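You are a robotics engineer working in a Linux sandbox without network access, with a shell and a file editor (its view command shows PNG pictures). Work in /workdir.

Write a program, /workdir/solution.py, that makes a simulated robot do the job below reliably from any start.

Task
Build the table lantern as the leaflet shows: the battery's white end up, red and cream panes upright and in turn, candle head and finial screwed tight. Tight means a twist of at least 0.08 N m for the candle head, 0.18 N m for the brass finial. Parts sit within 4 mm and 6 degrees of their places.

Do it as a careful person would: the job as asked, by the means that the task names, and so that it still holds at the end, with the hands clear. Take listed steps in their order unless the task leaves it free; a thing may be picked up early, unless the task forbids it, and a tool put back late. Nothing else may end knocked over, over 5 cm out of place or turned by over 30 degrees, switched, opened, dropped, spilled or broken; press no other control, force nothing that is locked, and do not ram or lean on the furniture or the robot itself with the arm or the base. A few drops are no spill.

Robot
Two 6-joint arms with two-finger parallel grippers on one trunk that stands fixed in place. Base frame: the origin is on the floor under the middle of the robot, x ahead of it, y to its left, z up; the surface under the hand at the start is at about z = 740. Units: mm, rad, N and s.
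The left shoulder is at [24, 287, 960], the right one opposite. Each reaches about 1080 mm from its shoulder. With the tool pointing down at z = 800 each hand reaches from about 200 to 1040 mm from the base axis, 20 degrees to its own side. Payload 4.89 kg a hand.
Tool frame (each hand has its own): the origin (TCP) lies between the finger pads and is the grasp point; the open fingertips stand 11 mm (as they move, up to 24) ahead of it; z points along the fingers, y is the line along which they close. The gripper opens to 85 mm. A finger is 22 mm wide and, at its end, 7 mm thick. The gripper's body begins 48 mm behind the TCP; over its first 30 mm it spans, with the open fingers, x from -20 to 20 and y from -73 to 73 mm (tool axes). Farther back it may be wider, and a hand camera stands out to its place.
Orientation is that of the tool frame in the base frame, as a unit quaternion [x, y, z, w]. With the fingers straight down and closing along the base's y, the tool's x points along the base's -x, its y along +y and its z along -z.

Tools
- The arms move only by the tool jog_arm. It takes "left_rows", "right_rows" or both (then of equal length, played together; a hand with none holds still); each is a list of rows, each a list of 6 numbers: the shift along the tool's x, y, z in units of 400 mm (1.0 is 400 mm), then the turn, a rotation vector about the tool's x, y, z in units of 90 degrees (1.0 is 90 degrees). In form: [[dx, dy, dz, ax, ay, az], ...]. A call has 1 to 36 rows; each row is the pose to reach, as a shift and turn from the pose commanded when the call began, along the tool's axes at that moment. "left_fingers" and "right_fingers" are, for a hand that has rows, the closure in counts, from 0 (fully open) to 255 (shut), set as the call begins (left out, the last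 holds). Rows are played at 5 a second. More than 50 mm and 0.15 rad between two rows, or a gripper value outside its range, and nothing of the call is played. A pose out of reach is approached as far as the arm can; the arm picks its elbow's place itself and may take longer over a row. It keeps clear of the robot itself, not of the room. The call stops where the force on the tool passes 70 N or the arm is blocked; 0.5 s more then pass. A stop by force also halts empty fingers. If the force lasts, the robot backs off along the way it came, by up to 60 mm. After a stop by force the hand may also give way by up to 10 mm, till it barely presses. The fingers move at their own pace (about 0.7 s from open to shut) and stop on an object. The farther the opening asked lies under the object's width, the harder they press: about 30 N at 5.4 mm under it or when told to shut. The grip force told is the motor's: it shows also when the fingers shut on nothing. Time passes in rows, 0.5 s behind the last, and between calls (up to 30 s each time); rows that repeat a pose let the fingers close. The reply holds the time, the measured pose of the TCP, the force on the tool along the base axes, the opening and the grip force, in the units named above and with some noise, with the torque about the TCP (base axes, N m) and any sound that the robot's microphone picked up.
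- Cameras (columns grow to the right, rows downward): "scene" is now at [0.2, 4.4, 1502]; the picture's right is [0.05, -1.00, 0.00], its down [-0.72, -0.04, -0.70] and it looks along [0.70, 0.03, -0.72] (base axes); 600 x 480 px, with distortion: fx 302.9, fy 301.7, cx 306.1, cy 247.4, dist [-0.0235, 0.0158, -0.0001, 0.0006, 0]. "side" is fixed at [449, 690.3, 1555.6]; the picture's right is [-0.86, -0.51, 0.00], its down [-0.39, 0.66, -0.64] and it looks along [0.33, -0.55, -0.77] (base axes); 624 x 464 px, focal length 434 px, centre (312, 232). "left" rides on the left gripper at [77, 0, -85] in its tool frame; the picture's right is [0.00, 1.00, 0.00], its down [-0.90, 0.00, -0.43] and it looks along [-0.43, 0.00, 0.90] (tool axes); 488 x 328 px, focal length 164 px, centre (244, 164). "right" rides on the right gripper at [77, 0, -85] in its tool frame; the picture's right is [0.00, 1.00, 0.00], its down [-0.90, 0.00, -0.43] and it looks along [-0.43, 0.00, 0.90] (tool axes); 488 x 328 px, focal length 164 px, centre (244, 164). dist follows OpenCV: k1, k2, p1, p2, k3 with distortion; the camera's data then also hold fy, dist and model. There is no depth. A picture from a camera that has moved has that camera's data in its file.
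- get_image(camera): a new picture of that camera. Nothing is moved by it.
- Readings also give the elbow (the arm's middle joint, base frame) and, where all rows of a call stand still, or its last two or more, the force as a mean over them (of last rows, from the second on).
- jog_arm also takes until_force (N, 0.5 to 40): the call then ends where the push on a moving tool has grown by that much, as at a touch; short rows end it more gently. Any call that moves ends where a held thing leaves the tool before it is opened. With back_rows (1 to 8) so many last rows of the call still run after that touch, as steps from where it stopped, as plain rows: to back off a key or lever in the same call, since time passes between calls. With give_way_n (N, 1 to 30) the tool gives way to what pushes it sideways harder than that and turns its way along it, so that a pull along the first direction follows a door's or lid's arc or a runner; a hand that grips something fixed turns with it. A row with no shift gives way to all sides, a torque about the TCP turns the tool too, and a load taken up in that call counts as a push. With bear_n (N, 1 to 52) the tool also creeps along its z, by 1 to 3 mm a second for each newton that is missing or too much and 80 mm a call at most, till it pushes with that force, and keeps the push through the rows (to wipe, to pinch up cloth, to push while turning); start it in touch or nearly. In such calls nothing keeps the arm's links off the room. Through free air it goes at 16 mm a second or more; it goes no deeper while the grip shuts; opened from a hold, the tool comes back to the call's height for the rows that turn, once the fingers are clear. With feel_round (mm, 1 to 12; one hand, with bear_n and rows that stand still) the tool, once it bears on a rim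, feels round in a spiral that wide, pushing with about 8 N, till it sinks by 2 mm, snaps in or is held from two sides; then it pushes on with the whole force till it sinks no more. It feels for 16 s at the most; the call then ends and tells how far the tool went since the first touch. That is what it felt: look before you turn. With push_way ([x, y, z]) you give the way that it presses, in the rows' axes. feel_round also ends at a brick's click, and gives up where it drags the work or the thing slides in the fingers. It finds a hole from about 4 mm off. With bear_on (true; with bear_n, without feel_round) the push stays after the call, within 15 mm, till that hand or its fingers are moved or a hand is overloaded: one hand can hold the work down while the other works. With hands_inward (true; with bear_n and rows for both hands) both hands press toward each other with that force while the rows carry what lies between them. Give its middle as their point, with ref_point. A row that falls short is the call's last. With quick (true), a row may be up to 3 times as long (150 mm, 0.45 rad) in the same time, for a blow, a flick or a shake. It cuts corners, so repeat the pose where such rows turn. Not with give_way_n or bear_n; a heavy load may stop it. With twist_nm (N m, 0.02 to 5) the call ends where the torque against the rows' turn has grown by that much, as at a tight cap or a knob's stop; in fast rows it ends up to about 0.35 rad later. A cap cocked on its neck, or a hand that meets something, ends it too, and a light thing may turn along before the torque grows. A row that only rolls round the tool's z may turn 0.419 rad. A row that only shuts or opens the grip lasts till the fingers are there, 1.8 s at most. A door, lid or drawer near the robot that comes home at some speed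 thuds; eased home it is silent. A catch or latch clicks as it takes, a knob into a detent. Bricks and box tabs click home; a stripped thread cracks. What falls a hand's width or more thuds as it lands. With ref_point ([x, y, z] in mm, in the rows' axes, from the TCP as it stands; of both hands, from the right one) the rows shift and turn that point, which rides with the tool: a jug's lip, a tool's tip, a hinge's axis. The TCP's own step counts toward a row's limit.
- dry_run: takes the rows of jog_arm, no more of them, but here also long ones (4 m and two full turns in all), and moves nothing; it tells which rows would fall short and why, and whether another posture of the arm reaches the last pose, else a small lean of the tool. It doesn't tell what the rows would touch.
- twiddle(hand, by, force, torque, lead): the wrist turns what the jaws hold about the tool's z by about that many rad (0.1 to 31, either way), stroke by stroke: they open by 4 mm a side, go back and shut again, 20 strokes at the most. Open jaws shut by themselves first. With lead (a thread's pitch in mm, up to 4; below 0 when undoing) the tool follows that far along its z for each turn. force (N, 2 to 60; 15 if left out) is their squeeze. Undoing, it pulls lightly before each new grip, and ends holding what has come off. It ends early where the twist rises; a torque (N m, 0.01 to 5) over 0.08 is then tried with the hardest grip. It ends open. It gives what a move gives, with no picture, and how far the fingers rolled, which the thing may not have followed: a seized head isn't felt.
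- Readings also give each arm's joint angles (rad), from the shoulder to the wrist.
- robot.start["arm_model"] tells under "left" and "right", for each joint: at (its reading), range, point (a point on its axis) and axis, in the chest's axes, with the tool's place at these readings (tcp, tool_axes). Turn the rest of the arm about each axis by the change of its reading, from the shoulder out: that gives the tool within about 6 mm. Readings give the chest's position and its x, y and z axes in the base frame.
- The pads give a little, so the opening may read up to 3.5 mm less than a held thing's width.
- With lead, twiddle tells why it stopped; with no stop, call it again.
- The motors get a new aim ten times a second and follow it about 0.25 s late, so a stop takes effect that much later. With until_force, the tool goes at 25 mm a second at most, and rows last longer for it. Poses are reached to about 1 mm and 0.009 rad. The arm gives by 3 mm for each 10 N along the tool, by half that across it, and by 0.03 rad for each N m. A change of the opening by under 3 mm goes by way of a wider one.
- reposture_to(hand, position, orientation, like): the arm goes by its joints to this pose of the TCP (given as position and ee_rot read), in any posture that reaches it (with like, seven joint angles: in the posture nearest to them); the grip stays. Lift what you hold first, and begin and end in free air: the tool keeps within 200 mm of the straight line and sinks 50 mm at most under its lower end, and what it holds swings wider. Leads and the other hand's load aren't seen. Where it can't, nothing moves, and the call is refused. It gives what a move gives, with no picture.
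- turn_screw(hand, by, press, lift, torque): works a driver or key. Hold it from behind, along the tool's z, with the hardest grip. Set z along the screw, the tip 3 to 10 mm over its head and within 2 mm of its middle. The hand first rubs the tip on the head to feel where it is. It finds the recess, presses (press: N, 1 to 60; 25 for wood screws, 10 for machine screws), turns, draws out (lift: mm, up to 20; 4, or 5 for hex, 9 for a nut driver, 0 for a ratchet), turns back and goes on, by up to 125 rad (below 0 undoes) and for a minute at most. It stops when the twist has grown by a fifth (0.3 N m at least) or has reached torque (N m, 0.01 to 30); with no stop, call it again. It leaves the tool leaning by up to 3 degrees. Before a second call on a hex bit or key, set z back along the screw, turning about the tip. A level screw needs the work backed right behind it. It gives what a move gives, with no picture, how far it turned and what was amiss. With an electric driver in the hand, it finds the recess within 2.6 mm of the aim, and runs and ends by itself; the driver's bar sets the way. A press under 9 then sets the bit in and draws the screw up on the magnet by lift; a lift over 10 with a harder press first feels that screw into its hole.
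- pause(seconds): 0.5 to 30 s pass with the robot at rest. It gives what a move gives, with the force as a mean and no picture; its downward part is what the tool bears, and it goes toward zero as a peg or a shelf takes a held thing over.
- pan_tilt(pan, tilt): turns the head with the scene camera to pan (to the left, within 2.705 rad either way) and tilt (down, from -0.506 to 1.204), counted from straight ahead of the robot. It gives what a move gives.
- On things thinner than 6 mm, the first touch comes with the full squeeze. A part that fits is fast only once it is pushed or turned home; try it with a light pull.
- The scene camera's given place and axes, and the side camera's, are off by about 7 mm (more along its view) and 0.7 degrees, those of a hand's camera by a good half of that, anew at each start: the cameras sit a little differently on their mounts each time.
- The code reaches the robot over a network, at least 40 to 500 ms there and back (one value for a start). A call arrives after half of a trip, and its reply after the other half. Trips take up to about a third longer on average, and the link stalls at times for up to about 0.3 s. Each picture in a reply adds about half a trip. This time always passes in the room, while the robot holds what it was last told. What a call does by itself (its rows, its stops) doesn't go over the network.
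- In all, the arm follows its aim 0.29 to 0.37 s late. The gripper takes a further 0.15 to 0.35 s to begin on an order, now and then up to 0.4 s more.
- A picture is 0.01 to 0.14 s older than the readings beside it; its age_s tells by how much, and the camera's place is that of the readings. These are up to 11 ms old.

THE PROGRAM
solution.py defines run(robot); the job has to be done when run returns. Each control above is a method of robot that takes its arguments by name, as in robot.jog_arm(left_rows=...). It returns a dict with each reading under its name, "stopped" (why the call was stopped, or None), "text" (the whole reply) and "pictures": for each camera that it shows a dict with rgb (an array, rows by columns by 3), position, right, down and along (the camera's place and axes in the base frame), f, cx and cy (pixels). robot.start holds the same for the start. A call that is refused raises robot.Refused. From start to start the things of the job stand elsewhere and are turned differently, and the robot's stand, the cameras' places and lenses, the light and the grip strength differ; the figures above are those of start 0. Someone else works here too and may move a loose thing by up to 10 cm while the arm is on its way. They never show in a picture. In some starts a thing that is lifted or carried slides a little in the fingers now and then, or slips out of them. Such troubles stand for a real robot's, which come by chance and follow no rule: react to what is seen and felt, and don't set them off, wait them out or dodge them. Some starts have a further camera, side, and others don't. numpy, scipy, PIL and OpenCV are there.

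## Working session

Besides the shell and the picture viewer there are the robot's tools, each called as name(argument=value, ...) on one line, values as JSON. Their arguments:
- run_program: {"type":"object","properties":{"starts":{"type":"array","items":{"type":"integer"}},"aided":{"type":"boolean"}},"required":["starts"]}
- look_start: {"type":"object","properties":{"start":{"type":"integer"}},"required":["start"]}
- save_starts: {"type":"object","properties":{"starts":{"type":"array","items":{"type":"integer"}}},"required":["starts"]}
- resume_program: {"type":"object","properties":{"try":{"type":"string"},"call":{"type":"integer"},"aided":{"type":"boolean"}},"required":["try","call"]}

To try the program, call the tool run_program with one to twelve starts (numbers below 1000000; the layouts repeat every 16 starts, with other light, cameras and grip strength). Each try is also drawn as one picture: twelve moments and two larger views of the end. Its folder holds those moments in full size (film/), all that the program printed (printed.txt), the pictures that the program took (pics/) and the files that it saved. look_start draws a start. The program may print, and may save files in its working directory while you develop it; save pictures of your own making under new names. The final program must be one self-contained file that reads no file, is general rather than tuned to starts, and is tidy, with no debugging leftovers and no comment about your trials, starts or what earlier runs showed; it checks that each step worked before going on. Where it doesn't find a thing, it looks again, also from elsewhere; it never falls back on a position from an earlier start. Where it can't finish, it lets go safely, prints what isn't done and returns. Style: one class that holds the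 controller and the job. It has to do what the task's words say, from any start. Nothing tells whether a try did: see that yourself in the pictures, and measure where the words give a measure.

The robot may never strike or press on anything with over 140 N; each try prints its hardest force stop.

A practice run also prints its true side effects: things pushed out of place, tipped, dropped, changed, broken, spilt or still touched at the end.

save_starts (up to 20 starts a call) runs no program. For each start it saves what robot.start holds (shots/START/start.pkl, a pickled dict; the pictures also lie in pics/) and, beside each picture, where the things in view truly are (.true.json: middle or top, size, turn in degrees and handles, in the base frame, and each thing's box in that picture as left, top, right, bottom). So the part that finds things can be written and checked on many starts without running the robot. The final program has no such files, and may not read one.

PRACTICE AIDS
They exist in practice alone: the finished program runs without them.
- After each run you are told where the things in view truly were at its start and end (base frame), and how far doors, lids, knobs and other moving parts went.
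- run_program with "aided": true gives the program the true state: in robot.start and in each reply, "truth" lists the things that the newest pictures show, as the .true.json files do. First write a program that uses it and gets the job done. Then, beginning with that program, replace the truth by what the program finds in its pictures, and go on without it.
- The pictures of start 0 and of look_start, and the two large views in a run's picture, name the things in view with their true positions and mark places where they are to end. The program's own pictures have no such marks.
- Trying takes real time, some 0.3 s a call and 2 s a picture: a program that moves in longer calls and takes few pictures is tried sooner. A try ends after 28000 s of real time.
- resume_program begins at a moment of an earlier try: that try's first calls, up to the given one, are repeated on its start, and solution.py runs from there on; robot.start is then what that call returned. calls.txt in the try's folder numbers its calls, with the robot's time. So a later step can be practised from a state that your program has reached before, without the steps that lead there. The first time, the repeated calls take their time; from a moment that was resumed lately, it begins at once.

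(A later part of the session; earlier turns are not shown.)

```bash
cd /workdir; sed -n 1,520p src/c_controller.py
```

```text
# ---------------------------------------------------------------- the job

def grip_rule(heights, width, yaws=range(0, 360, 15), tilts=(0, 15, 30), spare=24, lift=12, toppled=None):
    """Where and how a standing part is pinched, how much wider the jaws open, how far it is lifted,
    and the height, width and spare opening of the pinch if it has toppled."""
    return Record(heights=heights, width=width, yaws=yaws, tilts=tilts, spare=spare, lift=lift,
                  toppled=toppled or (heights[0], width, 16))


def seat_rule(entry, force, short=4.0, twist=None, lead=None):
    """The height from which a part goes straight down, its push, how far short it may stop,
    and for a screwed part the twist (N m) that it is given and its thread's pitch."""
    return Record(entry=entry, force=force, short=short, twist=twist, lead=lead)


def new_part(kind, pose, frame):
    """A thing on the table. Its frame is the rack or base that it sits in, its origin where it was taken."""
    return Record(kind=kind, pose=pose, frame=frame, origin=Record(frame=frame, pose=pose))


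GRIPS = {
    "base": grip_rule((48,), 25),
    "battery": grip_rule((42,), 14, toppled=(35, 14, 16)),
    "candle head": grip_rule((26,), 34, tilts=(0,)),
    "chimney": grip_rule((86,), 53, spare=22, toppled=(76, 53, 16)),
    "post": grip_rule((120, 127), 19, yaws=(60, 90, 120, 240, 270, 300), spare=11, lift=30,
                      toppled=(105, 20, 20)),
    "pane": grip_rule((106, 114, 122), 4, yaws=(0, 180), spare=14, lift=28, toppled=(105, 60, 11)),
    "crown": grip_rule((42,), 24, yaws=range(0, 360, 60)),
    "roof": grip_rule((46,), 46, yaws=range(0, 360, 60), tilts=(0,)),
    "finial": grip_rule((19.5,), 26, tilts=(0,), toppled=(18, 26, 22)),
}
SEATS = {
    "battery": seat_rule(65, 6, short=12),
    "candle head": seat_rule(81, 5, short=8, twist=0.13, lead=1.5),
    "chimney": seat_rule(120, 6, short=3),
    "post": seat_rule(26, 10),
    "pane": seat_rule(152.5, 6, short=55),
    "crown": seat_rule(152.5, 10, short=3),
    "roof": seat_rule(220, 8),
    "finial": seat_rule(220.5, 5, short=10.5, twist=0.26, lead=1.25),
}
CONTENTS = {kind: 6 if kind in ("post", "pane") else 1 for kind in SEATS}
RACKS = {"post rack": ("post", POST_RACK, freedom(1.2, 1.2, 0, 0.7, 0.7, 1.5)),
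         "pane rack": ("pane", PANE_RACK, freedom(0.8, 0.5, 0, 2.5, 0.3, 0.5))}
PROBES = [(0, 0), (0, 0), (0, 1.5), (0, -1.5), (1.5, 0), (-1.5, 0), (0, 0),
          (1.5, 2.6), (-1.5, -2.6), (-1.5, 2.6), (1.5, -2.6), (3, 0), (-3, 0)]
SURVEY_OFFSETS = [(0, 0), (110, -90), (-60, 80), (60, 150)]
SAFE_HEIGHT = TABLE + 200
EDGE_GRIP_GAP = 42
ATTEMPTS = 7


def standing_grasps(kind):
    """The ways to pinch a part that stands; tool is the tool's pose in the part's frame."""
    rule = GRIPS[kind]
    for height, tilt, yaw in itertools.product(rule.heights, rule.tilts, rule.yaws):
        cost = tilt + 2.5 * (height - rule.heights[0]) + 8 * (kind == "post" and yaw % 180 != 90)
        tool = shift(z=height) @ downward(yaw, tilt) @ shift(z=12 - fingertips(rule.width))
        yield Record(tool=tool, pinch=UP * height, width=rule.width, slack=3,
                     opening=rule.width + rule.spare, cost=cost)


def toppled_grasps(kind, pose):
    """The ways to pinch a part that lies in this pose: slanted near its top, or straight anywhere."""
    (top, width, spare), shape = GRIPS[kind].toppled, MODELS[kind]
    across = pose[:3, 0] if kind == "pane" else unit(np.cross(UP, pose[:3, 2]))
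    ways = ring(12, 1, 0) @ pose[:3, :3].T if kind != "pane" and pose[2, 2] < -0.9 else (across, -across)
    pinches = [(top, tilt) for tilt in (0, 15, 30, 45, 58, -15, -30, -45, -58)]
    pinches += [(height, tilt) for height in (0.6 * top, 0.2 * top) for tilt in (0, 30, -30)]
    for way, (height, tilt), opening in itertools.product(ways, pinches, (width + spare, width + 7)):
        tool, down = shift(*carry(pose, UP * height)), unit(way * way[2] - UP)
        tool[:3, :3] = np.c_[np.cross(way, down), way, down]
        tool = tool @ turn("y", -tilt) @ shift(z=12 - fingertips(width))
        lowest = carry(tool, np.concatenate(hand_solids(width)[:2]))[:, 2].min()
        tool = inverse(pose) @ shift(z=max(0.0, TABLE - 0.3 - lowest)) @ tool
        palm = [planes_of(solid) for solid in hand_solids(width)[6:]]
        if clearance(carry(inverse(tool), shape.skin), 0, palm) > 2:
            cost = 0.5 * abs(tilt) + 12 * (tilt < 0) + 25 * (height != top) + 25 * (opening < width + spare)
            yield Record(tool=tool, pinch=UP * height, width=width, slack=10, opening=opening, cost=cost)


class LanternBuilder:
    """Controls the two arms and builds the lantern with them."""

    def __init__(self, robot):
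        self.robot = robot
        self.readings = dict(robot.start)
        self.aim = {hand: self.tool(hand) for hand in HANDS}
        self.lenses = {hand: Record(error=np.zeros(7), white=None) for hand in HANDS}
        self.parts = {}
        self.held = None
        self.overview = []
        self.table = None
        self.wall = np.inf

    # ------------------------------------------------------------ moving

    def call(self, control, **arguments):
        reply = getattr(self.robot, control)(**arguments)
        self.readings.update(reply)
        if self.held:
            self.set_pose(self.held.part, self.tool(self.held.hand) @ self.held.pose)
        return reply

    def tool(self, hand):
        rotation = Rotation.from_quat(self.readings[hand + "_ee_rot"])
        return twist(self.readings[hand + "_position"], rotation.as_rotvec())

    def opening(self, hand):
        return float(np.clip(self.readings[hand + "_grip_width"], 0, 85))

    def loaded(self, hand):
        return bool(self.held) and self.held.hand == hand

    def play(self, hand, poses, **options):
        """Takes the tool through the poses. Gives the reason if the move was stopped."""
        stopped = None
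        while poses and not stopped:
            batch, poses = poses[:20], poses[20:]
            steps = [inverse(self.aim[hand]) @ pose for pose in batch]
            rows = [np.r_[step[:3, 3] / 400, rotvec_of(step) / (np.pi / 2)].tolist() for step in steps]
            stopped = self.call("jog_arm", **{hand + "_rows": rows}, **options)["stopped"]
            miss = inverse(batch[-1]) @ self.tool(hand)
            arrived = np.linalg.norm(miss[:3, 3]) < 5 and np.linalg.norm(rotvec_of(miss)) < 0.02
            self.aim[hand] = batch[-1] if arrived and not stopped else self.tool(hand)
            if self.loaded(hand) and not self.holding(stopped):
                kind, self.held = self.held.part.kind, None
                raise RuntimeError(f"the {kind} slipped out of the fingers")
            if poses and not arrived and not stopped:
                self.note("  SHORT", P(batch[-1]), P(self.aim[hand]), self.readings[hand + "_joint angles"])  # dev
                if np.linalg.norm(miss[:3, 3]) > 40:
                    raise RuntimeError(f"the {hand} arm does not follow")
                poses = straight_way(hand, self.aim[hand], poses[0], 30) + poses[1:]
        return stopped

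    def holding(self, stopped):
        """Whether the last move's readings say that the part is still in the fingers."""
        narrowed = self.held.width - self.opening(self.held.hand)
        return "left the tool" not in (stopped or "") and narrowed < min(self.held.width / 2, 9)

    def glide(self, hand, *goals, step=40):
        """Moves through free air, in straight lines from goal to goal."""
        poses = [self.aim[hand]]
        for goal in goals:
            poses += straight_way(hand, poses[-1], goal, step)
        stopped = self.play(hand, poses[1:] + poses[-1:])
        if stopped:
            raise RuntimeError(f"the {hand} arm was stopped: {stopped}")

    def feel(self, hand, goal, force, step):
        """Moves toward the goal until the tool meets this force. Tells whether it did."""
        return bool(self.play(hand, straight_way(hand, self.aim[hand], goal, step), until_force=force))

    def rise(self, hand, height, step=12):
        self.glide(hand, shift(z=height) @ self.aim[hand], step=step)

    def lower(self, hand, depth, force, step=2.5):
        return self.feel(hand, shift(z=-depth) @ self.aim[hand], force, step)

    def settle(self, hand, goal, tip=(0, 0, 0), tolerance=0.6):
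        """Corrects the tool's pose until a point that rides with it is where the goal puts it."""
        for _ in range(8):
            tool = self.tool(hand)
            miss, lean = carry(goal, tip) - carry(tool, tip), rotvec_of(goal @ inverse(tool))
            if np.hypot(*miss[:2]) < tolerance and abs(miss[2]) < 1.2 and np.linalg.norm(lean) < 0.009:
                break
            self.aim[hand] = tool
            better = nudged(tool, np.r_[miss, lean * (np.linalg.norm(lean) > 0.005)], carry(tool, tip))
            self.play(hand, straight_way(hand, tool, better, 10))
            tolerance += 0.04
        self.aim[hand] = self.tool(hand)

    def set_jaws(self, hand, opening):
        counts = int(np.clip(round(255 * (1 - opening / 85.5)), 0, 255))
        self.play(hand, [self.aim[hand]] * 2, **{hand + "_fingers": counts})

    def room(self, hand, pose, opening, solids):
        """The distance from the hand, the wrist and what is held to the table, the wall and solids."""
        points, room = hand_skin(int(np.ceil(opening / 2) * 2))
        if self.loaded(hand):
            skin = carry(self.held.pose, MODELS[self.held.part.kind].skin)
            points, room = np.r_[points, skin], np.r_[room, np.full(len(skin), 2)]
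        points, room = np.r_[carry(pose, points), posture(hand, pose).joints], np.r_[room, 65, 65, 65]
        heights = points[:, 2] - TABLE
        fingertip = room == 0
        least = min(np.where(fingertip, 20 * (heights + 1), heights - room).min(),
                    (self.wall - points[:, 1] - room).min())
        return min(least, clearance(points, room, solids)) if least > -3 else least

    def reachable(self, hand, pose):
        """The pose, drawn in as far as the arm's reach and the wall on the left need."""
        for _ in range(2):
            pose = shift(y=min(0.0, self.wall - 75 - posture(hand, pose).joints[:, 1].max())) @ pose
        return within_reach(hand, pose)

    def travel(self, hand, goal):
        """Parks the other hand and takes this one to the goal, or as near as it can get."""
        self.park(HANDS[hand == "left"])
        self.cross(hand, self.reachable(hand, goal))

    def park(self, hand):
        if np.linalg.norm(self.aim[hand][:3, 3] - PARKED[hand][:3, 3]) > 20:
            self.cross(hand, PARKED[hand])

    def cross(self, hand, goal):
        """Goes up, across and down to the goal, by the lowest way that is well clear."""
        start, opening, loaded = self.aim[hand], self.opening(hand), self.loaded(hand)
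        solids, margin = self.obstacles(), 35 if loaded and self.held.part.kind == "pane" else 22
        ends = min(25, *(self.room(hand, pose, opening, solids) - 3 for pose in (start, goal)))
        lowest = max(start[2, 3], goal[2, 3])
        if not loaded and np.linalg.norm((goal - start)[:2, 3]) > 30:
            lowest = max(lowest, SAFE_HEIGHT)
        best = None
        for height in lowest + np.array([0, 15, 30, 60, 90, 120, 160, 200, 250]):
            tops = [self.reachable(hand, shift(z=height - pose[2, 3]) @ pose) for pose in (start, goal)]
            bulge = max(posture(hand, pose).joints[:, 1].max()
                        for pose in straight_way(hand, *tops, 30)) - (self.wall - 74)
            if bulge > 0:
                tops[1:1] = [shift(y=-bulge - 10) @ pose for pose in tops]
            up, *across, down = (min(self.room(hand, pose, opening, solids)
                                     for pose in straight_way(hand, *leg, 30))
                                 for leg in zip([start, *tops], [*tops, goal]))
            spare = min(min(across) - margin, min(up, down) - ends)
            if best is None or spare > best[0] + 0.5:
                best = spare, min(across), tops
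            if spare >= 0:
                break
        if best[1] < 3:
            raise RuntimeError(f"the {hand} arm finds no clear way")
        self.glide(hand, *best[2], goal, step=28 if loaded else 45)

    # ------------------------------------------------------------ what is where

    def members(self, frame):
        return [part for part in self.parts.values() if part.frame is frame]

    def shape_of(self, frame):
        return assembly(MODELS[frame.kind], [(MODELS[part.kind], inverse(frame.pose) @ part.pose)
                                             for part in self.members(frame)])

    def set_pose(self, frame, pose):
        for part in self.members(frame):
            part.pose = pose @ inverse(frame.pose) @ part.pose
        frame.pose = pose

    def others(self, *left_out):
        return [part for part in self.parts.values()
                if not any(one is part or one is part.frame for one in left_out)]

    def obstacles(self, *left_out, with_held=False):
        left_out += (self.held.part,) if self.held and not with_held else ()
        return [planes for part in self.others(*left_out)
                for planes in carried_planes(MODELS[part.kind], part.pose)]

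    def free_table(self, *movable):
        """For each cell, its distance from the table's rim and from all but the movable parts."""
        free = self.table > 0
        for part in self.others(*movable):
            sides = ConvexHull(carry(part.pose, MODELS[part.kind].skin)[:, :2]).equations
            free &= (GRID[..., :2] @ sides[:, :2].T + sides[:, 2]).max(axis=-1) > 0
        return depth_inside(free)

    def free_places(self, part, hand):
        """Upright poses at some roomy places on the table, well within the hand's reach."""
        room = np.minimum(self.free_table(part), 75)
        merit = np.where((room > MODELS[part.kind].radius + 10) & (GRID[..., 1] < self.wall - 230),
                         room - 0.4 * np.maximum(away(SHOULDERS[hand]) - 660, 0)
                         - 0.01 * away(part.pose[:3, 3]), -np.inf)
        spots = []
        while len(spots) < 6 and merit.max() > -60:
            spots.append(GRID.reshape(-1, 3)[merit.argmax()])
            merit[away(spots[-1]) < 55] = -np.inf
        if not spots:
            raise RuntimeError(f"there is no room for the {part.kind} on the table")
        return [upright(*spot, yaw) for spot in spots for yaw in range(0, 360, 20)]

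    # ------------------------------------------------------------ looking

    def look(self, hand):
        picture = self.robot.get_image(camera=hand)["pictures"][hand]
        view = make_view(picture, self.lenses[hand], self.opening(hand))
        if self.loaded(hand):
            self.set_pose(self.held.part, view.tool @ self.held.pose)
        return view

    def look_from(self, hand, pose):
        self.travel(hand, pose)
        if self.opening(hand) < 80:
            self.set_jaws(hand, 85)
        return self.look(hand)

    def survey(self, offset=(0, 0)):
        """Looks over the whole table from high up, with both hands."""
        def station(hand, x, y, tilt):
            return self.look_from(hand, shift(x + offset[0], y + offset[1], 1110) @ downward(0, tilt))

        self.overview = [station("right", 620, -300, 12), station("right", 650, -20, 8),
                         station("left", 600, 120, 12), station("left", 730, 400, 5)]
        if self.table is None:
            corner = table_corner(self.overview)
            self.table = np.minimum(GRID[..., :2] - corner, corner + TABLE_SIZE - GRID[..., :2]).min(axis=-1)
            self.wall = corner[1] + TABLE_SIZE[1] + 15
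        self.overview.append(station("left", 600, min(self.wall - 190, 640), 12))

    def candidates(self, part, views, near=False):
        """Fits at the places on the table where the views may show the part standing, best first."""
        shape, others = self.shape_of(part), self.others(part)
        solids = self.obstacles(part, with_held=True)

        def allowed(places):
            free = on_grid(self.table, places) > -10
            if near:
                free &= np.linalg.norm((places - part.pose[:3, 3])[:, :2], axis=1) < 130
            for planes in solids:
                free &= ((places + (0, 0, 5)) @ planes[:, :3].T + planes[:, 3]).max(axis=1) \
                    > min(shape.radius / 2, 20)
            return free

        masked = [without(view, others) for view in views] if shape.radius < 50 else views
        count = 1 if shape.radius > 50 else 2 if near else 5
        found = []
        for colour, pose in colour_candidates(shape, yaw_of(part.pose), masked, allowed, count):
            fit = fit_pose(shape, pose, views, freedom(8, 8, yaw=3 * bool(shape.period)), solids)
            self.note("  candidate", part.kind, round(colour, 2), fit)  # dev
            if colour > 0.15 and fit.support > 0.35:
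                found.append((colour + fit.support, fit))
        return [fit for _, fit in sorted(found, key=lambda entry: -entry[0])]

    def track(self, part, view, spread=3.0):
        """Measures a resting part anew, also if it has moved. Tells whether the view shows it."""
        shape = MODELS[part.kind] if part.kind in RACKS else self.shape_of(part)
        solids = self.obstacles(part, with_held=True)
        if part.kind in RACKS:
            solids += [planes for member in self.members(part)
                       for planes in carried_planes(MODELS[member.kind], member.pose)]
        yaw = spread / 2 * bool(shape.period) if standing(part.pose) else spread * 50 / shape.height
        spread, pivot = freedom(spread, spread, yaw=yaw), (0, 0, shape.height / 2)
        fit = fit_pose(shape, part.pose, [view], spread, solids, pivot)
        if fit.support < 0.6 and fit.seen > 12 and standing(part.pose) and part.kind not in ("post", "pane"):
            self.note("  poor", part.kind, fit)  # dev
            for found in self.candidates(part, [view], near=True):
                found = fit_pose(shape, found.pose, [view], spread, solids)
                if found.support > max(fit.support + 0.1, 0.55) and found.seen > 12:
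                    fit = found
        self.note("  track", part.kind, fit, fit.pose[:2, 3] - part.pose[:2, 3])  # dev
        if fit.support > 0.45:
            self.set_pose(part, fit.pose)
        return fit.support > 0.45

    def track_members(self, rack, view):
        """Measures how each part stands in its rack."""
        for part in self.members(rack):
            spread = np.kron(np.eye(2), part.pose[:3, :3]) @ RACKS[rack.kind][2]
            fit = fit_pose(MODELS[part.kind], part.pose, [view], spread, self.obstacles(part))
            self.note("  in rack", fit, fit.pose[:3, 3] - part.pose[:3, 3])  # dev
            if fit.support > 0.55 and fit.seen > 20:
                part.pose = fit.pose

    def viewpoint(self, hand, target, height, yaw, tilt=0):
        """A pose from which the hand looks along its fingers at the target; None if there is none."""
        pose = shift(*target) @ downward(yaw, tilt) @ shift(z=-height)
        fits = posture(hand, pose).spare > 0 and abs(posture(hand, pose).roll) < 168
        return pose if fits and self.room(hand, pose, self.opening(hand), self.obstacles()) > 20 else None

    def nearer_hand(self, place):
        return min(HANDS, key=lambda hand: np.linalg.norm(place - SHOULDERS[hand]))

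    def look_closely(self, part):
        """Looks at a part from above, with the hand that reaches it best."""
        hand = self.nearer_hand(part.pose[:3, 3])
        height = max(SAFE_HEIGHT, TABLE + self.shape_of(part).height + 60)
        solids, best = self.obstacles(part), None
        heading = posture(hand, part.pose @ downward()).heading
        for yaw in heading + np.array([0, 40, -40, 80, -80, 120, -120, 160, -160]):
            pose = self.reachable(hand, shift(*part.pose[:2, 3], height) @ downward(yaw))
            eye, skin = carry(pose, CAMERA_MOUNT[:3, 3]), carry(part.pose, MODELS[part.kind].skin)
            shown = 1 - np.mean(np.any([hidden(skin, eye, planes, 0) for planes in solids], axis=0))
            score = shown - abs(yaw - heading) / 2000 + min(self.room(hand, pose, 85, solids) - 20, 0)
            if best is None or score > best[0]:
                best = score, pose
        return self.look_from(hand, best[1])

    def circle(self, place, height=SAFE_HEIGHT, radius=35):
        """Views of a place on the table from three sides."""
        hand, solids, views = self.nearer_hand(place), self.obstacles(), []
        heading = posture(hand, shift(*place) @ downward()).heading
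        for yaw in heading + np.array([-115, 0, 115]):
            poses = [self.reachable(hand, shift(*place[:2], height + more) @ downward(yaw) @ shift(x=radius))
                     for more in range(0, 240, 30)]
            views.append(self.look_from(hand, max(poses, key=lambda pose: min(self.room(hand, pose, 85, solids), 25) // 5)))
        return views

    def find(self, part):
        """Finds a standing part in the overview, looking again from elsewhere if need be."""
        for offset in SURVEY_OFFSETS:
            if any(offset):
                self.survey(offset)
            for fit in self.candidates(part, self.overview)[:3]:
                self.set_pose(part, fit.pose)
                if MODELS[part.kind].radius > 35 or self.track(part, self.look_closely(part), 5):
                    return
        raise RuntimeError(f"the {part.kind} was not found")

    def add(self, kind):
        part = self.parts[kind] = new_part(kind, np.eye(4), None)
        if kind in RACKS:
            member, seats, _ = RACKS[kind]
            for number, seat in enumerate(seats):
                self.parts[f"{member} {number}"] = new_part(member, seat, part)
        self.find(part)

    def relocate(self, part):
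        """Looks for a rack or the base where it was, and then all over the table."""
        if not self.track(part, self.look_closely(part), 5):
            self.survey()
            self.find(part)

    def fit_freely(self, part, pose, views, seated=False):
        """Fits a part near any pose, or near a seat in which it may lean."""
        shape, solids = MODELS[part.kind], self.obstacles(part)
        roll, sway = 6 * bool(shape.period), 300 / max(shape.height, 50)
        pivot = (0, 0, 0 if seated else shape.height / 2)
        spread = freedom(*((1.5, 1.5, 0.5) if seated else (4, 4, 5)), sway, sway, roll, axes=pose)
        fit = fit_pose(shape, pose, views, spread, solids, pivot)
        if part.kind == "post":
            spread = freedom(1.5, 1.5, 0.5 if seated else 3, 1, 1, 10, axes=fit.pose)
            fit = max((fit_pose(shape, fit.pose @ turn("z", angle), views, spread, solids, pivot)
                       for angle in range(0, 360, 30)), key=lambda one: one.support)
        return fit if seated else self.fit_resting(part, fit, views)

    def fit_resting(self, part, fit, views):
        """The fit, laid on the table unless it is better as it leans on something."""
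        shape, solids = MODELS[part.kind], self.obstacles(part)
        rest, pivot = resting(shape, fit.pose), (0, 0, shape.height / 2)
        skin = carry(fit.pose, shape.skin)
        propped = clearance(skin, 0, solids) < 8 and skin[:, 2].min() > TABLE - 4
        spread = freedom(2.5, 2.5, yaw=3 * (bool(shape.period) or not standing(rest)))
        laid = fit_pose(shape, rest, views, spread, solids, pivot)
        if part.kind == "pane" and not standing(rest):
            laid = max((fit_pose(shape, laid.pose @ shift(z=rail), views, spread, solids, pivot, False)
                        for rail in (0, -5.5, 5.5)), key=lambda one: one.support)
        margin = 0.15 if buried(shape, laid.pose, solids) < 0.05 else -0.1
        return fit if propped and fit.support > laid.support + margin else laid

    def loose_fits(self, part, views, seats, place, reach):
        """Fits of a part that may lie anyhow near a place or be in one of the seats, best first."""
        shape, looks, solids = MODELS[part.kind], LOOKS.get(part.kind), self.obstacles(part)
        slender = part.kind in ("post", "pane")
        guesses = [] if slender else [fit.pose for fit in self.candidates(part, views)[:2]]
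        if looks:
            alike = [other for other in self.others(part) if MODELS[other.kind].height > 90
                     or any(colour in looks[0][0] for colour, _, _ in MODELS[other.kind].colours)]
            masked = [without(view, alike) for view in views]
            top = GRID[self.table > 0][:, :2]
            low, high = (np.clip(place[:2] + way, top.min(axis=0), top.max(axis=0)) for way in (-reach, reach))
            guesses += toppled_candidates(shape, looks, masked, solids, low, high)
        if part.kind in ("battery", "candle head", "finial"):
            guesses += [flipped(shape, pose) for pose in guesses]
        fits = []
        for pose, seated in [(pose, False) for pose in guesses] + [(pose, True) for pose in seats]:
            fit = self.fit_freely(part, pose, views, seated)
            colour = looks_score(looks, fit.pose[None], masked)[0] if looks else 0.5
            if looks and standing(fit.pose) and not slender:
                colour = max(colour, colour_score(shape, fit.pose[None, :3, 3], fit.pose, masked)[0])
            fit.merit = (fit.support * fit.seen / (fit.seen + 15) + 0.7 * np.clip(colour, 0, 0.6)
                         + (0.1 if seated else -buried(shape, fit.pose, solids)))
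            self.note("  loose", part.kind, fit, round(colour, 2), seated, round(fit.merit, 2))  # dev
            fits.append(fit)
        return sorted(fits, key=lambda fit: -fit.merit)

    def search(self, part, seats=()):
        """Finds a loose part, in whatever pose it has come to rest."""
        shape, seats = MODELS[part.kind], [*seats, part.origin.pose]
        places, seen, offsets = [middle_of(shape, part.pose)], [], SURVEY_OFFSETS[:3]
        part.pose, best = shift(*places[0][:2]), Record(merit=0.5, pose=None)
        while best.merit < 0.72 and len(seen) < 7 and (places or offsets):
            if places:
                seen.append(places.pop(0))
                views = self.circle(seen[-1], max(SAFE_HEIGHT, seen[-1][2] + shape.height / 2 + 40))
                fits = self.loose_fits(part, views, seats, seen[-1], 320)
                near = np.linalg.norm((middle_of(shape, fits[0].pose) - seen[-1])[:2]) < 70
                if near and fits[0].support > 0.55 and fits[0].merit > best.merit:
                    best = Record(merit=fits[0].merit, pose=self.top_end(part, fits[0].pose, views))
            else:
                self.survey(offsets.pop(0))
                fits = self.loose_fits(part, self.overview, [], seen[0], 2000)
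            for fit in fits[:2]:
                place = middle_of(shape, fit.pose)
                if fit.merit > 0.5 and all(np.linalg.norm((place - other)[:2]) > 60 for other in seen + places):
                    places.append(place)
        if best.pose is None:
            raise LookupError(f"the {part.kind} was not found")
        part.pose = best.pose
        if np.linalg.norm((part.pose - part.origin.pose)[:3, 3]) < 8 and standing(part.pose):
            part.frame = part.origin.frame
        self.note("FOUND", part.kind, P(part.pose), middle_of(shape, part.pose), round(best.merit, 2), bool(part.frame))  # dev

    def top_end(self, part, pose, views):
        """The pose, turned end for end where the part's shape doesn't tell which end is the top."""
        if part.kind == "pane":
            keep = picture_is_upright(pose, views)
        elif part.kind in ("post", "chimney"):
            toward = unit(SHOULDERS[self.nearer_hand(pose[:3, 3])] - pose[:3, 3])
            keep = pose[:3, 2] @ (toward * (1, 1, 0) + 6 * UP) > 0
        else:
            keep = True
        return pose if keep else flipped(MODELS[part.kind], pose)

    def view_base(self, hand):
        """Views of the base from all round, as far as the hand gets there."""
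        base, views = self.parts["base"], []
        heading = posture(hand, base.pose @ downward()).heading
        for yaw, height, tilt in ((0, 230, 0), (-75, 200, 0), (-155, 190, 0), (-90, 110, 0), (-50, 120, 30),
                                  (0, 95, 0), (50, 120, 30), (85, 110, 0), (160, 130, 0), (80, 220, 0)):
            poses = (self.viewpoint(hand, base.pose[:3, 3] + (0, 0, 10), height + more, heading + yaw,
                                    tilt + lean) for lean in (0, 15, 30) for more in (0, 40, 80))
            pose = next((pose for pose in poses if pose is not None), None)
```

```bash
cd /workdir; sed -n 521,1046p src/c_controller.py
```

```text
            if pose is not None:
                view, before = self.look_from(hand, pose), base.pose[:3, 3]
                self.track(base, view, 4)
                views = views + [view] if np.linalg.norm(base.pose[:3, 3] - before) < 20 else [view]
        return views

    def calibrate_camera(self, hand):
        """Corrects a hand camera's mounting errors. Tells whether it had views from all round."""
        base, lens = self.parts["base"], self.lenses[hand]
        for _ in range(3):
            views, error, solids = self.view_base(hand), lens.error, self.obstacles(base)
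            if len(views) < 3:
                return False
            pose = calibrate(MODELS["base"], base.pose, views, solids)
            fits = [fit_pose(MODELS["base"], pose, [view], freedom(0.3, 0.3), solids, search=False)
                    for view in views]
            self.note("calibrated", hand, len(views), lens.error * (1, 1, 1, 1e3, 1e3, 1e3, 100), np.array([fit.support for fit in fits]))  # dev
            if min(fit.support for fit in fits) > 0.6:
                self.set_pose(base, pose)
                return len(views) > 8
            lens.error = error
            self.relocate(base)
        return False

    def sort_panes(self):
        """The panes in the order in which they are set in: the three red ones, then the cream ones."""
        rack = self.parts["pane rack"]
        self.relocate(rack)
        hand = self.nearer_hand(rack.pose[:3, 3])
        views = [self.look_from(hand, shift(*carry(rack.pose, (0, side, 0))[:2], SAFE_HEIGHT) @ downward())
                 for side in (0, -70, 70)]
        self.track_members(rack, views[0])

        def redness(pane):
            face, values = carry(pane.pose, sheet((-22, -8, 8, 22), range(35, 120, 10))), []
            for view in views:
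                eye, pixels = camera_of(view)[:3, 3], project(view, face)
                covered = np.any([hidden(face, eye, planes, 2) for planes in self.obstacles(pane)], axis=0)
                slant = np.abs(unit(face - eye) @ pane.pose[:3, 1])
                shown = in_picture(view, pixels) & ~covered & ~behind_gripper(view, face, 3) & (slant > 0.15)
                values += list(sample(colour_maps(view)["red"], pixels[None])[0, shown])
            self.note("  redness", len(values), np.mean(values or [0.3]))  # dev
            return np.mean(values or [0.3])

        panes = self.members(rack)
        red = np.argsort(np.argsort([-redness(pane) for pane in panes])) < 3
        return [panes[k] for k in np.argsort(~red, kind="stable")]

    # ------------------------------------------------------------ picking up

    def comfort(self, hand, pose, opening, solids, rise):
        """What a pose costs in reach, wrist roll and room, with a rise above it; inf if barred."""
        stance, raised = posture(hand, pose), posture(hand, shift(z=rise) @ pose)
        spare = min(stance.spare, raised.spare)
        if spare < 0 or abs(stance.roll) > 168 or lean_of(pose) < 100:
            return np.inf
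        room = self.room(hand, pose, opening, solids)
        return np.inf if room < 1.5 else (max(0, 25 - spare) + 3 * max(0, 15 - room)
                                          + abs(stance.roll) / 30)

    def plan_grasp(self, part, starts, goals, rise):
        """The best grasp that takes the part from one of the starts to one of the goals, or None."""
        solids, known, best = self.obstacles(part), {}, Record(cost=np.inf)

        def cheapest(hand, grasp, poses, rise):
            options = [(np.inf, None)]
            for pose in poses:
                key = hand, grasp.opening, ((pose @ grasp.tool).round(2) + 0.0).tobytes()
                if key not in known:
                    known[key] = self.comfort(hand, pose @ grasp.tool, grasp.opening, solids, rise)
                options.append((known[key], pose))
                if known[key] < 3 and len(poses) > 30:
                    break
            return min(options, key=lambda option: option[0])

        grasps = standing_grasps(part.kind) if standing(starts[0]) else toppled_grasps(part.kind, starts[0])
        for grasp, hand in itertools.product(sorted(grasps, key=lambda one: one.cost), HANDS):
            if grasp.cost < best.cost:
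                cost, start = cheapest(hand, grasp, starts, GRIPS[part.kind].lift + 5)
                cost += grasp.cost
                if cost < best.cost:
                    cost += cheapest(hand, grasp, goals, rise)[0]
                if cost < best.cost:
                    best = Record(**{**vars(grasp), "cost": cost}, hand=hand, start=start)
        self.note("plan", part.kind, len(starts), len(goals), best.cost < np.inf and (best.hand, P(best.tool), P(best.start @ best.tool), round(best.cost)))  # dev
        return best if best.cost < np.inf else None

    def headroom(self, part, grasp):
        """How far above the grasp the fingers are clear of the part."""
        return carry(part.pose, MODELS[part.kind].skin)[:, 2].max() + 26 - carry(part.pose, grasp.pinch)[2]

    def sight(self, part, view, spread):
        """Checks that the view shows the part where the hand is going, and measures it."""
        before = part.pose[:3, 3]
        if not self.track(part.frame or part, view, spread):
            raise RuntimeError(f"the {part.kind} is not where it was")
        if part.frame:
            self.track_members(part.frame, view)
        if np.linalg.norm(part.pose[:3, 3] - before) > 15:
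            raise RuntimeError(f"the {part.kind} has moved")

    def approach(self, part, grasp):
        """Brings the open jaws over a part, measuring it on the way."""
        hand, above, solids = grasp.hand, self.headroom(part, grasp), self.obstacles()

        def over(height):
            return self.reachable(hand, shift(z=height) @ part.pose @ grasp.tool)

        near = max(above + np.arange(0, 200, 15),
                   key=lambda height: min(self.room(hand, over(height), 85, solids), 8))
        high = max(near + 20, SAFE_HEIGHT - over(0)[2, 3])
        self.sight(part, self.look_from(hand, over(high)), 4)
        self.glide(hand, over(near))
        self.sight(part, self.look(hand), 2)

    def pinch(self, part, grasp):
        """Lowers the jaws round a part and shuts them."""
        hand, pose = grasp.hand, part.pose @ grasp.tool
        self.set_jaws(hand, grasp.opening)
        self.settle(hand, self.reachable(hand, shift(z=self.headroom(part, grasp)) @ pose), tolerance=1.0)
        if self.feel(hand, pose, 6, 4) and self.tool(hand)[2, 3] > pose[2, 3] + 3:
            raise RuntimeError(f"the fingers met something at the {part.kind}")
        self.settle(hand, pose)
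        self.set_jaws(hand, 0)
        self.note("  gripped", self.opening(hand), self.readings[hand + "_gripper_force"], self.readings[hand + "_wrist_force"])  # dev
        if not -min(grasp.slack + 1, grasp.width / 2) < self.opening(hand) - grasp.width < grasp.slack:
            raise RuntimeError(f"the {part.kind} was missed")

    def pick(self, part, grasp):
        """Takes a part up. If it slides far in the fingers, it is set back."""
        hand, lift = grasp.hand, GRIPS[part.kind].lift
        self.approach(part, grasp)
        part.origin = Record(frame=part.frame, pose=part.pose)
        self.pinch(part, grasp)
        pose = inverse(self.tool(hand)) @ part.pose
        pose = shift(y=-carry(pose, grasp.pinch)[1]) @ pose
        self.held = Record(part=part, hand=hand, grasp=grasp, pose=pose, first=pose, width=self.opening(hand))
        part.frame = None
        self.rise(hand, lift, step=8)
        self.measure_held(self.look(hand))
        if self.slid() > self.headroom(part, grasp) / 4:
            self.lower(hand, lift + 3, 4)
            self.release()
            part.frame = part.origin.frame
            self.set_pose(part, part.origin.pose)
            raise RuntimeError(f"the {part.kind} slid in the fingers and was set back")

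    def take(self, part, goals, rise):
        """Takes a part up in a grip with which it can come down on a goal from the rise above it."""
        for _ in range(4):
            ready = standing(part.pose) or part.kind == "pane"
            final = goals if standing(part.pose) else [shift(z=EDGE_GRIP_GAP) @ goal for goal in goals]
            grasp = ready and self.plan_grasp(part, [part.pose], final, rise)
            if grasp:
                return self.pick(part, grasp)
            self.rearrange(part, final, rise)
        raise RuntimeError(f"no hand can take the {part.kind} to its place")

    def rearrange(self, part, final, rise):
        """Stands a part on a free spot or, failing that, lays it so that it can be stood up."""
        shape, grasp = MODELS[part.kind], None
        goals = self.free_places(part, self.nearer_hand(part.pose[:3, 3]))
        if part.kind != "pane":
            final, rise = goals, 20
            grasp = self.plan_grasp(part, [part.pose], goals, rise)
        if not grasp:
            flat, solids = lying(shape, part.pose), self.obstacles(part)
            flat = shift(*-middle_of(shape, flat)[:2], -TABLE) @ flat
            starts = [goal @ flat for goal in goals]
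            starts = [pose for pose in starts if clearance(carry(pose, shape.skin), 0, solids) > 12
                      and on_grid(self.table, carry(pose, shape.skin)).min() > 10]
            after = starts and self.plan_grasp(part, starts, final, rise)
            goals = [after.start] if after else []
            grasp = self.plan_grasp(part, [part.pose], goals, 20)
        if not grasp:
            raise RuntimeError(f"no hand can take the {part.kind} as it lies")
        self.pick(part, grasp)
        self.put_down(goals)
        self.search(part)

    def backdrop(self, tool):
        """The share of the held part's lower edges that the camera sees against the bare table."""
        shape = MODELS[self.held.part.kind]
        points = carry(tool @ self.held.pose, shape.skin[shape.skin[:, 2] < 20][::3])
        eye = carry(tool, CAMERA_MOUNT[:3, 3])
        behind = eye + (points - eye) * (eye[2] - TABLE - 1) / np.maximum(eye[2] - points[:, 2:], 1)
        covered = [hidden(behind, eye, planes, 6) for planes in self.obstacles()]
        return np.mean((on_grid(self.table, behind) > 0) & ~np.any(covered, axis=0))

    def measure_held(self, view):
        """Measures the upright part in the fingers: it may have slid down in them, or swung."""
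        held, solids = self.held, self.obstacles()
        shape, pose = MODELS[held.part.kind], view.tool @ held.pose
        if not standing(pose):
            return
        slides = np.arange(-2.25, 36, 0.75)
        scores = [height_support(shape, shift(z=-slide) @ pose, view, solids) + 0.12 * (abs(slide) < 2)
                  for slide in slides]
        slide = slides[np.argmax(scores)] * (max(scores) > 0.5)
        pinch, yaw = held.grasp.pinch, 0.4 * bool(shape.period)
        still = freedom(0.25, 0.25, 0.5, 0.12, 0.08, yaw, axes=view.tool)
        swung = freedom(1.5, 0.3, 1.5, 0.3, 3, yaw, axes=view.tool)
        clear = held.grasp.width > 5 and (shape.radius > 50 or self.backdrop(view.tool) > 0.8)
        fits = [fit_pose(shape, shift(z=-slide) @ pose, [view], spread, solids, pinch, spread is swung)
                for spread in ((still, swung) if clear else (still,))]
        fit = fits[int(np.argmax([fit.support - 0.08 * k for k, fit in enumerate(fits)]))]
        change = inverse(view.tool) @ fit.pose  # dev
        self.note("  in hand", slide, round(max(scores), 2), np.array([one.support for one in fits]), "pinch", carry(change, pinch) - carry(held.first, pinch), "foot", change[:3, 3] - held.first[:3, 3], np.degrees(rotvec_of(change @ inverse(held.first))))  # dev
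        if fit.support > 0.4:
            held.pose = inverse(view.tool) @ fit.pose
            self.set_pose(held.part, fit.pose)

    def slid(self):
        """How far the held part has slid in the fingers."""
        held = self.held
        return (carry(held.pose, held.grasp.pinch) - carry(held.first, held.grasp.pinch))[2]

    # ------------------------------------------------------------ setting down

    def like_poses(self, kind, pose):
        return [pose @ turn("z", yaw) for yaw in np.arange(0, 360, MODELS[kind].period or 15)]

    def best_goal(self, goals, rise):
        """Of the goals, the one that suits the hand as it holds the part."""
        held, solids = self.held, self.obstacles()
        self.held = None
        costs = [min(self.comfort(held.hand, pose @ inverse(held.pose), held.grasp.opening, solids, rise), 500)
                 - min(posture(held.hand, pose @ inverse(held.pose)).spare, 0)
                 + abs(wrap(yaw_of(pose @ inverse(held.pose)) - yaw_of(self.aim[held.hand]))) / 60 for pose in goals]
        self.held = held
        return goals[int(np.argmin(costs))]

    def release(self):
        """Opens the jaws and lifts them clear of the part."""
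        held, self.held = self.held, None
        self.set_jaws(held.hand, held.grasp.opening)
        self.rise(held.hand, self.headroom(held.part, held.grasp) + 6)

    def touch_down(self, goals):
        """Lowers the held part until it rests on the table at one of the goals, and gives that."""
        held, goal = self.held, self.best_goal(goals, 20)
        self.travel(held.hand, shift(z=30) @ goal @ inverse(held.pose))
        self.measure_held(self.look(held.hand))
        tool = goal @ inverse(held.pose)
        touched = self.feel(held.hand, shift(z=5) @ tool, 4, 3) or self.lower(held.hand, 40, 3, step=1.2)
        self.note("  put down", touched, P(held.part.pose), self.readings[held.hand + "_wrist_force"])  # dev
        self.set_pose(held.part, resting(MODELS[held.part.kind], held.part.pose))
        return goal

    def put_down(self, goals):
        part = self.held.part
        self.touch_down(goals)
        rest = part.pose
        self.release()
        self.set_pose(part, rest)

    def put_aside(self):
        self.put_down(self.free_places(self.held.part, self.held.hand))

    def regrip(self):
        """Rests the held pane on the table between loosened jaws, which undoes a slide or a swing."""
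        held, hand = self.held, self.held.hand
        self.touch_down(self.free_places(held.part, hand))
        rest, self.held = held.part.pose, None
        self.set_jaws(hand, held.width + 5)
        self.feel(hand, upright(*rest[:3, 3], yaw_of(rest)) @ held.grasp.tool, 6, 3)
        self.set_jaws(hand, 0)
        held.pose = held.first = inverse(held.grasp.tool)
        self.held = held
        self.rise(hand, 15, step=8)
        view = self.look(hand)
        fit = fit_pose(MODELS["pane"], held.part.pose, [view], freedom(4, 0.2, axes=held.part.pose))
        self.note("  regripped", fit, (inverse(held.part.pose) @ fit.pose)[:3, 3])  # dev
        held.pose = inverse(view.tool) @ fit.pose

    def step_aside(self):
        """Takes the held part beside the base, to where the camera sees both of them well."""
        hand, solids = self.held.hand, self.obstacles()
        places = [self.reachable(hand, shift(*offset) @ self.aim[hand])
                  for radius in (130, 180) for offset in ring(12, radius, 20)]
        places = [pose for pose in places if self.room(hand, pose, self.opening(hand), solids) > 15]

        def merit(pose):
            beside = carry(inverse(pose), self.parts["base"].pose[:3, 3])
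            return self.backdrop(pose) + abs(beside[1]) / 600

        if places:
            self.travel(hand, max(places, key=merit))
            self.take_stock(hand)

    def take_stock(self, hand, spread=2.0):
        """Measures the base and the held part. Tells whether the base is in sight and at its place."""
        view, base = self.look(hand), self.parts["base"]
        before = base.pose[:3, 3]
        shown = self.track(base, view, spread)
        self.measure_held(view)
        return shown and np.linalg.norm(base.pose[:3, 3] - before) < 10

    def set_in(self, seat):
        """Lowers the held part on its seat, trying round about if it meets a rim; gives the seat."""
        base, held = self.parts["base"], self.held
        hand, kind, rule = held.hand, held.part.kind, SEATS[held.part.kind]
        rise, gap = rule.entry - seat[2, 3], EDGE_GRIP_GAP * (held.grasp.width != GRIPS[kind].width)
        goals = self.like_poses(kind, base.pose @ seat @ shift(z=gap))
        seat = inverse(base.pose) @ self.best_goal(goals, rise + 12 - gap) @ shift(z=-gap)

        def tool_over(x, y, height):
            return base.pose @ seat @ shift(x, y, height) @ inverse(held.pose)

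        def height_left():
            return held.part.pose[2, 3] - TABLE - seat[2, 3]

        for attempt, (x, y) in enumerate(PROBES):
            force = rule.force * (1 + attempt / 12)
            if (x, y) == (0, 0):
                if attempt:
                    self.regrip() if held.grasp.width < 5 else self.step_aside()
                for _ in range(3):
                    self.travel(hand, tool_over(0, 0, rise + 32))
                    if self.take_stock(hand):
                        break
            touched = self.feel(hand, tool_over(x, y, rise + 2), 4, 4)
            if not touched:
                self.settle(hand, tool_over(x, y, rise + 2), held.pose[:3, 3])
                first = (inverse(base.pose @ seat) @ held.part.pose)[:3, 3]  # dev
                touched = rise > 20 and self.lower(hand, 9, force, step=1.3)
            if not touched:
                touched = self.lower(hand, height_left() - (gap or -8), force, step=2.5 if rise < 30 else 4)
            self.take_stock(hand, 1)
            self.note("DOWN", kind, attempt, touched, locals().get("first"), (inverse(base.pose @ seat) @ held.part.pose)[:3, 3])  # dev
            if height_left() < rule.short and (touched or kind == "pane"):
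                return seat
            self.rise(hand, max(rise - height_left(), 0) + 8, step=8)
        raise RuntimeError(f"the {kind} does not go into its place")

    def screw(self):
        """Turns the held part until it is tight, and lets it go."""
        held, slid, self.held = self.held, self.slid(), None
        rule, tight = SEATS[held.part.kind], False
        if slid > 2:
            self.set_jaws(held.hand, held.grasp.width + 10)
            self.lower(held.hand, slid, 4)
        for _ in range(5):
            if not tight:
                reply = self.call("twiddle", hand=held.hand, by=25, force=15, torque=rule.twist, lead=rule.lead)
                self.aim[held.hand], tight = self.tool(held.hand), "torque asked for" in reply["text"]
                self.note("  twiddle", self.aim[held.hand][:3, 3] - self.parts["base"].pose[:3, 3])  # dev
        self.set_jaws(held.hand, held.grasp.opening)
        self.rise(held.hand, self.headroom(held.part, held.grasp) + 6)
        if not tight:
            raise RuntimeError(f"the {held.part.kind} does not get tight")

    def seat_of(self, part, seat):
        """The like pose of the seat that the part is in, or None if it isn't there."""
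        shape, base = MODELS[part.kind], self.parts["base"]
        poses = self.like_poses(part.kind, seat) if shape.period else [seat]
        points = shape.skin if shape.period else sheet([0], (0, shape.height))
        return next((pose for pose in poses if np.abs(carry(base.pose @ pose, points)
                                                      - carry(part.pose, points)).max() < 3.5), None)

    def install(self, part, seat):
        """Takes a part to its seat on the base, and checks that it sits there."""
        base, rule = self.parts["base"], SEATS[part.kind]
        if self.held or rule.twist or self.seat_of(part, seat) is None:
            if not self.held:
                self.take(part, self.like_poses(part.kind, base.pose @ seat), rule.entry - seat[2, 3] + 12)
            hand, seat = self.held.hand, self.set_in(seat)
            self.screw() if rule.twist else self.release()
            part.pose, view = base.pose @ seat, self.look(hand)
            part.frame = base
            self.track(base, view, 5 if rule.twist else 2)
            part.frame = None
            fit = fit_pose(MODELS[part.kind], part.pose, [view], freedom(0.7, 0.7, 1, 0.3, 0.3, 1),
                           self.obstacles(part))
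            self.note("SEATED", part.kind, fit, fit.pose[:3, 3] - part.pose[:3, 3])  # dev
            if fit.support < (0.5 if rule.twist else 0.68):
                raise RuntimeError(f"the {part.kind} is not seen in its place")
        part.frame, part.pose = base, base.pose @ self.seat_of(part, seat)

    def square_up(self):
        """Measures the roof against the base, and turns it back if tightening has twisted the posts."""
        base, roof = self.parts["base"], self.parts["roof"]
        seat = inverse(base.pose) @ roof.pose
        for attempt in range(3):
            views = self.circle(base.pose[:3, 3], TABLE + 290, 110)
            lower, upper = (fit_pose(MODELS[part.kind], part.pose, views, freedom(2, 2, yaw=2.5),
                                     [planes for other in self.parts.values() if other is not part
                                      for planes in carried_planes(MODELS[other.kind], other.pose)])
                            for part in (base, roof))
            self.set_pose(base, lower.pose)
            error = inverse(base.pose @ seat) @ upper.pose
            self.note("SQUARE", lower, upper, P(error))  # dev
            turned, shifted = abs(yaw_of(error)), np.hypot(*error[:2, 3])
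            if max(turned, shifted) < 2.5 or attempt == 2 and turned < 6 and shifted < 4:
                return
            twisted = Record(kind="roof", pose=upper.pose)
            grasp = self.plan_grasp(roof, [upper.pose], [roof.pose], 5)
            self.travel(grasp.hand, shift(z=70) @ upper.pose @ grasp.tool)
            self.pinch(twisted, grasp)
            self.feel(grasp.hand, roof.pose @ grasp.tool, 12, 1)
            self.set_jaws(grasp.hand, grasp.opening)
            self.rise(grasp.hand, 70)
        raise RuntimeError("the roof does not sit square above the base")

    # ------------------------------------------------------------ the site

    def move(self, part, place):
        """Stands a part at another place on the table."""
        goals = self.like_poses(part.kind, place)
        if not self.held:
            self.take(part, goals, 20)
        hand = self.held.hand
        self.put_down(goals)
        self.sight(part, self.look(hand), 3)

    def make_site(self):
        """Clears a place that both arms reach well, and stands the base there."""
        base = self.parts["base"]
        needs = {"battery": 125, "candle head": 132, "chimney": 140, "finial": 158, "roof": 210}
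        loose = [self.parts[kind] for kind in needs]
        left, right = (away(SHOULDERS[hand]) for hand in HANDS)
        cost = (1.5 * np.maximum(left - 750, 0) + 0.8 * np.maximum(right - 775, 0)
                + 0.02 * away(base.pose[:3, 3]) + 22 * (away(base.pose[:3, 3]) > 4))
        for part in loose:
            cost += (away(part.pose[:3, 3]) < needs[part.kind]) * (70 if part.kind == "roof" else 25)
        cost += 5 * np.maximum(108 - self.free_table(base, *loose), 0)
        cost += 5 * np.maximum(200 - away(self.parts["crown"].pose[:3, 3]), 0)
        site = GRID.reshape(-1, 3)[cost.argmin()]
        self.note("site", site, cost.min(), on_grid(left, site), on_grid(right, site))  # dev
        for part in loose:
            if np.linalg.norm(part.pose[:2, 3] - site[:2]) < needs[part.kind]:
                room = self.free_table(part) - MODELS[part.kind].radius
                cost = (away(part.pose[:3, 3]) + 8 * np.maximum(45 - room, 0) + 50 * np.maximum(10 - room, 0)
                        + 20 * np.maximum(needs[part.kind] + 20 - away(site), 0)
                        + 5 * np.maximum(np.minimum(left, right) - 800, 0))
                place = upright(*GRID.reshape(-1, 3)[cost.argmin()], yaw_of(part.pose))
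                self.note("park", part.kind, place[:3, 3], cost.min())  # dev
                self.persist(self.move, part, place)
        if np.linalg.norm(base.pose[:2, 3] - site[:2]) > 4:
            toward = site - SHOULDERS["right"]
            self.persist(self.move, base, upright(*site, np.degrees(np.arctan2(toward[1], toward[0]))))

    # ------------------------------------------------------------ mishaps

    def persist(self, step, part, place):
        """Does a step with a part. After a mishap it takes stock and begins the step anew."""
        for attempt in range(ATTEMPTS):
            try:
                if attempt:
                    self.recover(part, [self.parts["base"].pose @ place] if step == self.install else [])
                return step(part, place)
            except RuntimeError as mishap:
                print(f"{mishap}; looking again")
                self.mark(f"mishap {self.calls}")  # dev
        raise RuntimeError(f"the {part.kind} could not be handled")

    def withdraw(self):
        """Opens the empty jaws that are down at the work, and lifts them clear."""
        for hand in HANDS:
            if not self.loaded(hand) and self.opening(hand) < 80:
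                self.set_jaws(hand, self.opening(hand) + 14)
            if self.aim[hand][2, 3] < SAFE_HEIGHT + 100:
                height = max(SAFE_HEIGHT - self.aim[hand][2, 3], 40)
                self.glide(hand, self.reachable(hand, shift(z=height) @ self.aim[hand]), step=15)

    def recover(self, part, seats):
        """Finds out where a part is after a mishap. One that is still held is put down first."""
        if self.held and standing(part.pose) and part.kind != "pane":
            self.put_aside()
        self.withdraw()
        if part.frame:
            self.relocate(part.frame)
        elif not self.held:
            self.search(part, seats)

    # ------------------------------------------------------------ the whole job

    def prepare(self):
        for hand in HANDS:
            self.rise(hand, max(1120 - self.aim[hand][2, 3], 0), step=40)
        self.survey()
        for kind in ("base", "leaflet", "post rack", "pane rack", "crown", "roof", "block"):
            self.add(kind)
        rough = [hand for hand in HANDS if not self.calibrate_camera(hand)]
        for kind in ("chimney", "candle head", "finial", "battery"):
            self.add(kind)
        self.mark("found")  # dev
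        self.make_site()
        for hand in rough:
            self.calibrate_camera(hand)

    def build(self):
        """Sets the parts in, in the leaflet's order."""
        for kind, height in (("battery", 32.5), ("candle head", 54.3), ("chimney", 26)):
            self.persist(self.install, self.parts[kind], shift(z=height))
        for number, seat in enumerate(POST_SEATS):
            self.persist(self.install, self.parts[f"post {number}"], seat)
        for pane, seat in zip(self.sort_panes(), PANE_SEATS[::2] + PANE_SEATS[1::2]):
            self.persist(self.install, pane, seat)
        for kind, height in (("crown", 142), ("roof", 160), ("finial", 206)):
            self.persist(self.install, self.parts[kind], shift(z=height))
        self.square_up()

    def finish(self):
        """Puts down whatever is still held, and takes both hands clear."""
        try:
            if self.held:
                self.put_aside()
            self.withdraw()
            for hand in HANDS:
                self.park(hand)
        except (RuntimeError, self.robot.Refused) as trouble:
            print(f"The hands could not be parked: {trouble}.")

    def work(self):
        try:
            self.prepare()
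            self.build()
            print("The lantern is built.")
        except (RuntimeError, LookupError, self.robot.Refused) as trouble:
            self.note("TROUBLE", traceback.format_exc())  # dev
            fitted = [part.kind for part in self.parts.values() if part.frame and part.frame.kind == "base"]
            missing = [f"{count - fitted.count(kind)} x {kind}" for kind, count in CONTENTS.items()
                       if fitted.count(kind) < count]
            print(f"Not finished: {trouble}. Not set in: {', '.join(missing) or 'nothing'}.")
        self.finish()
```

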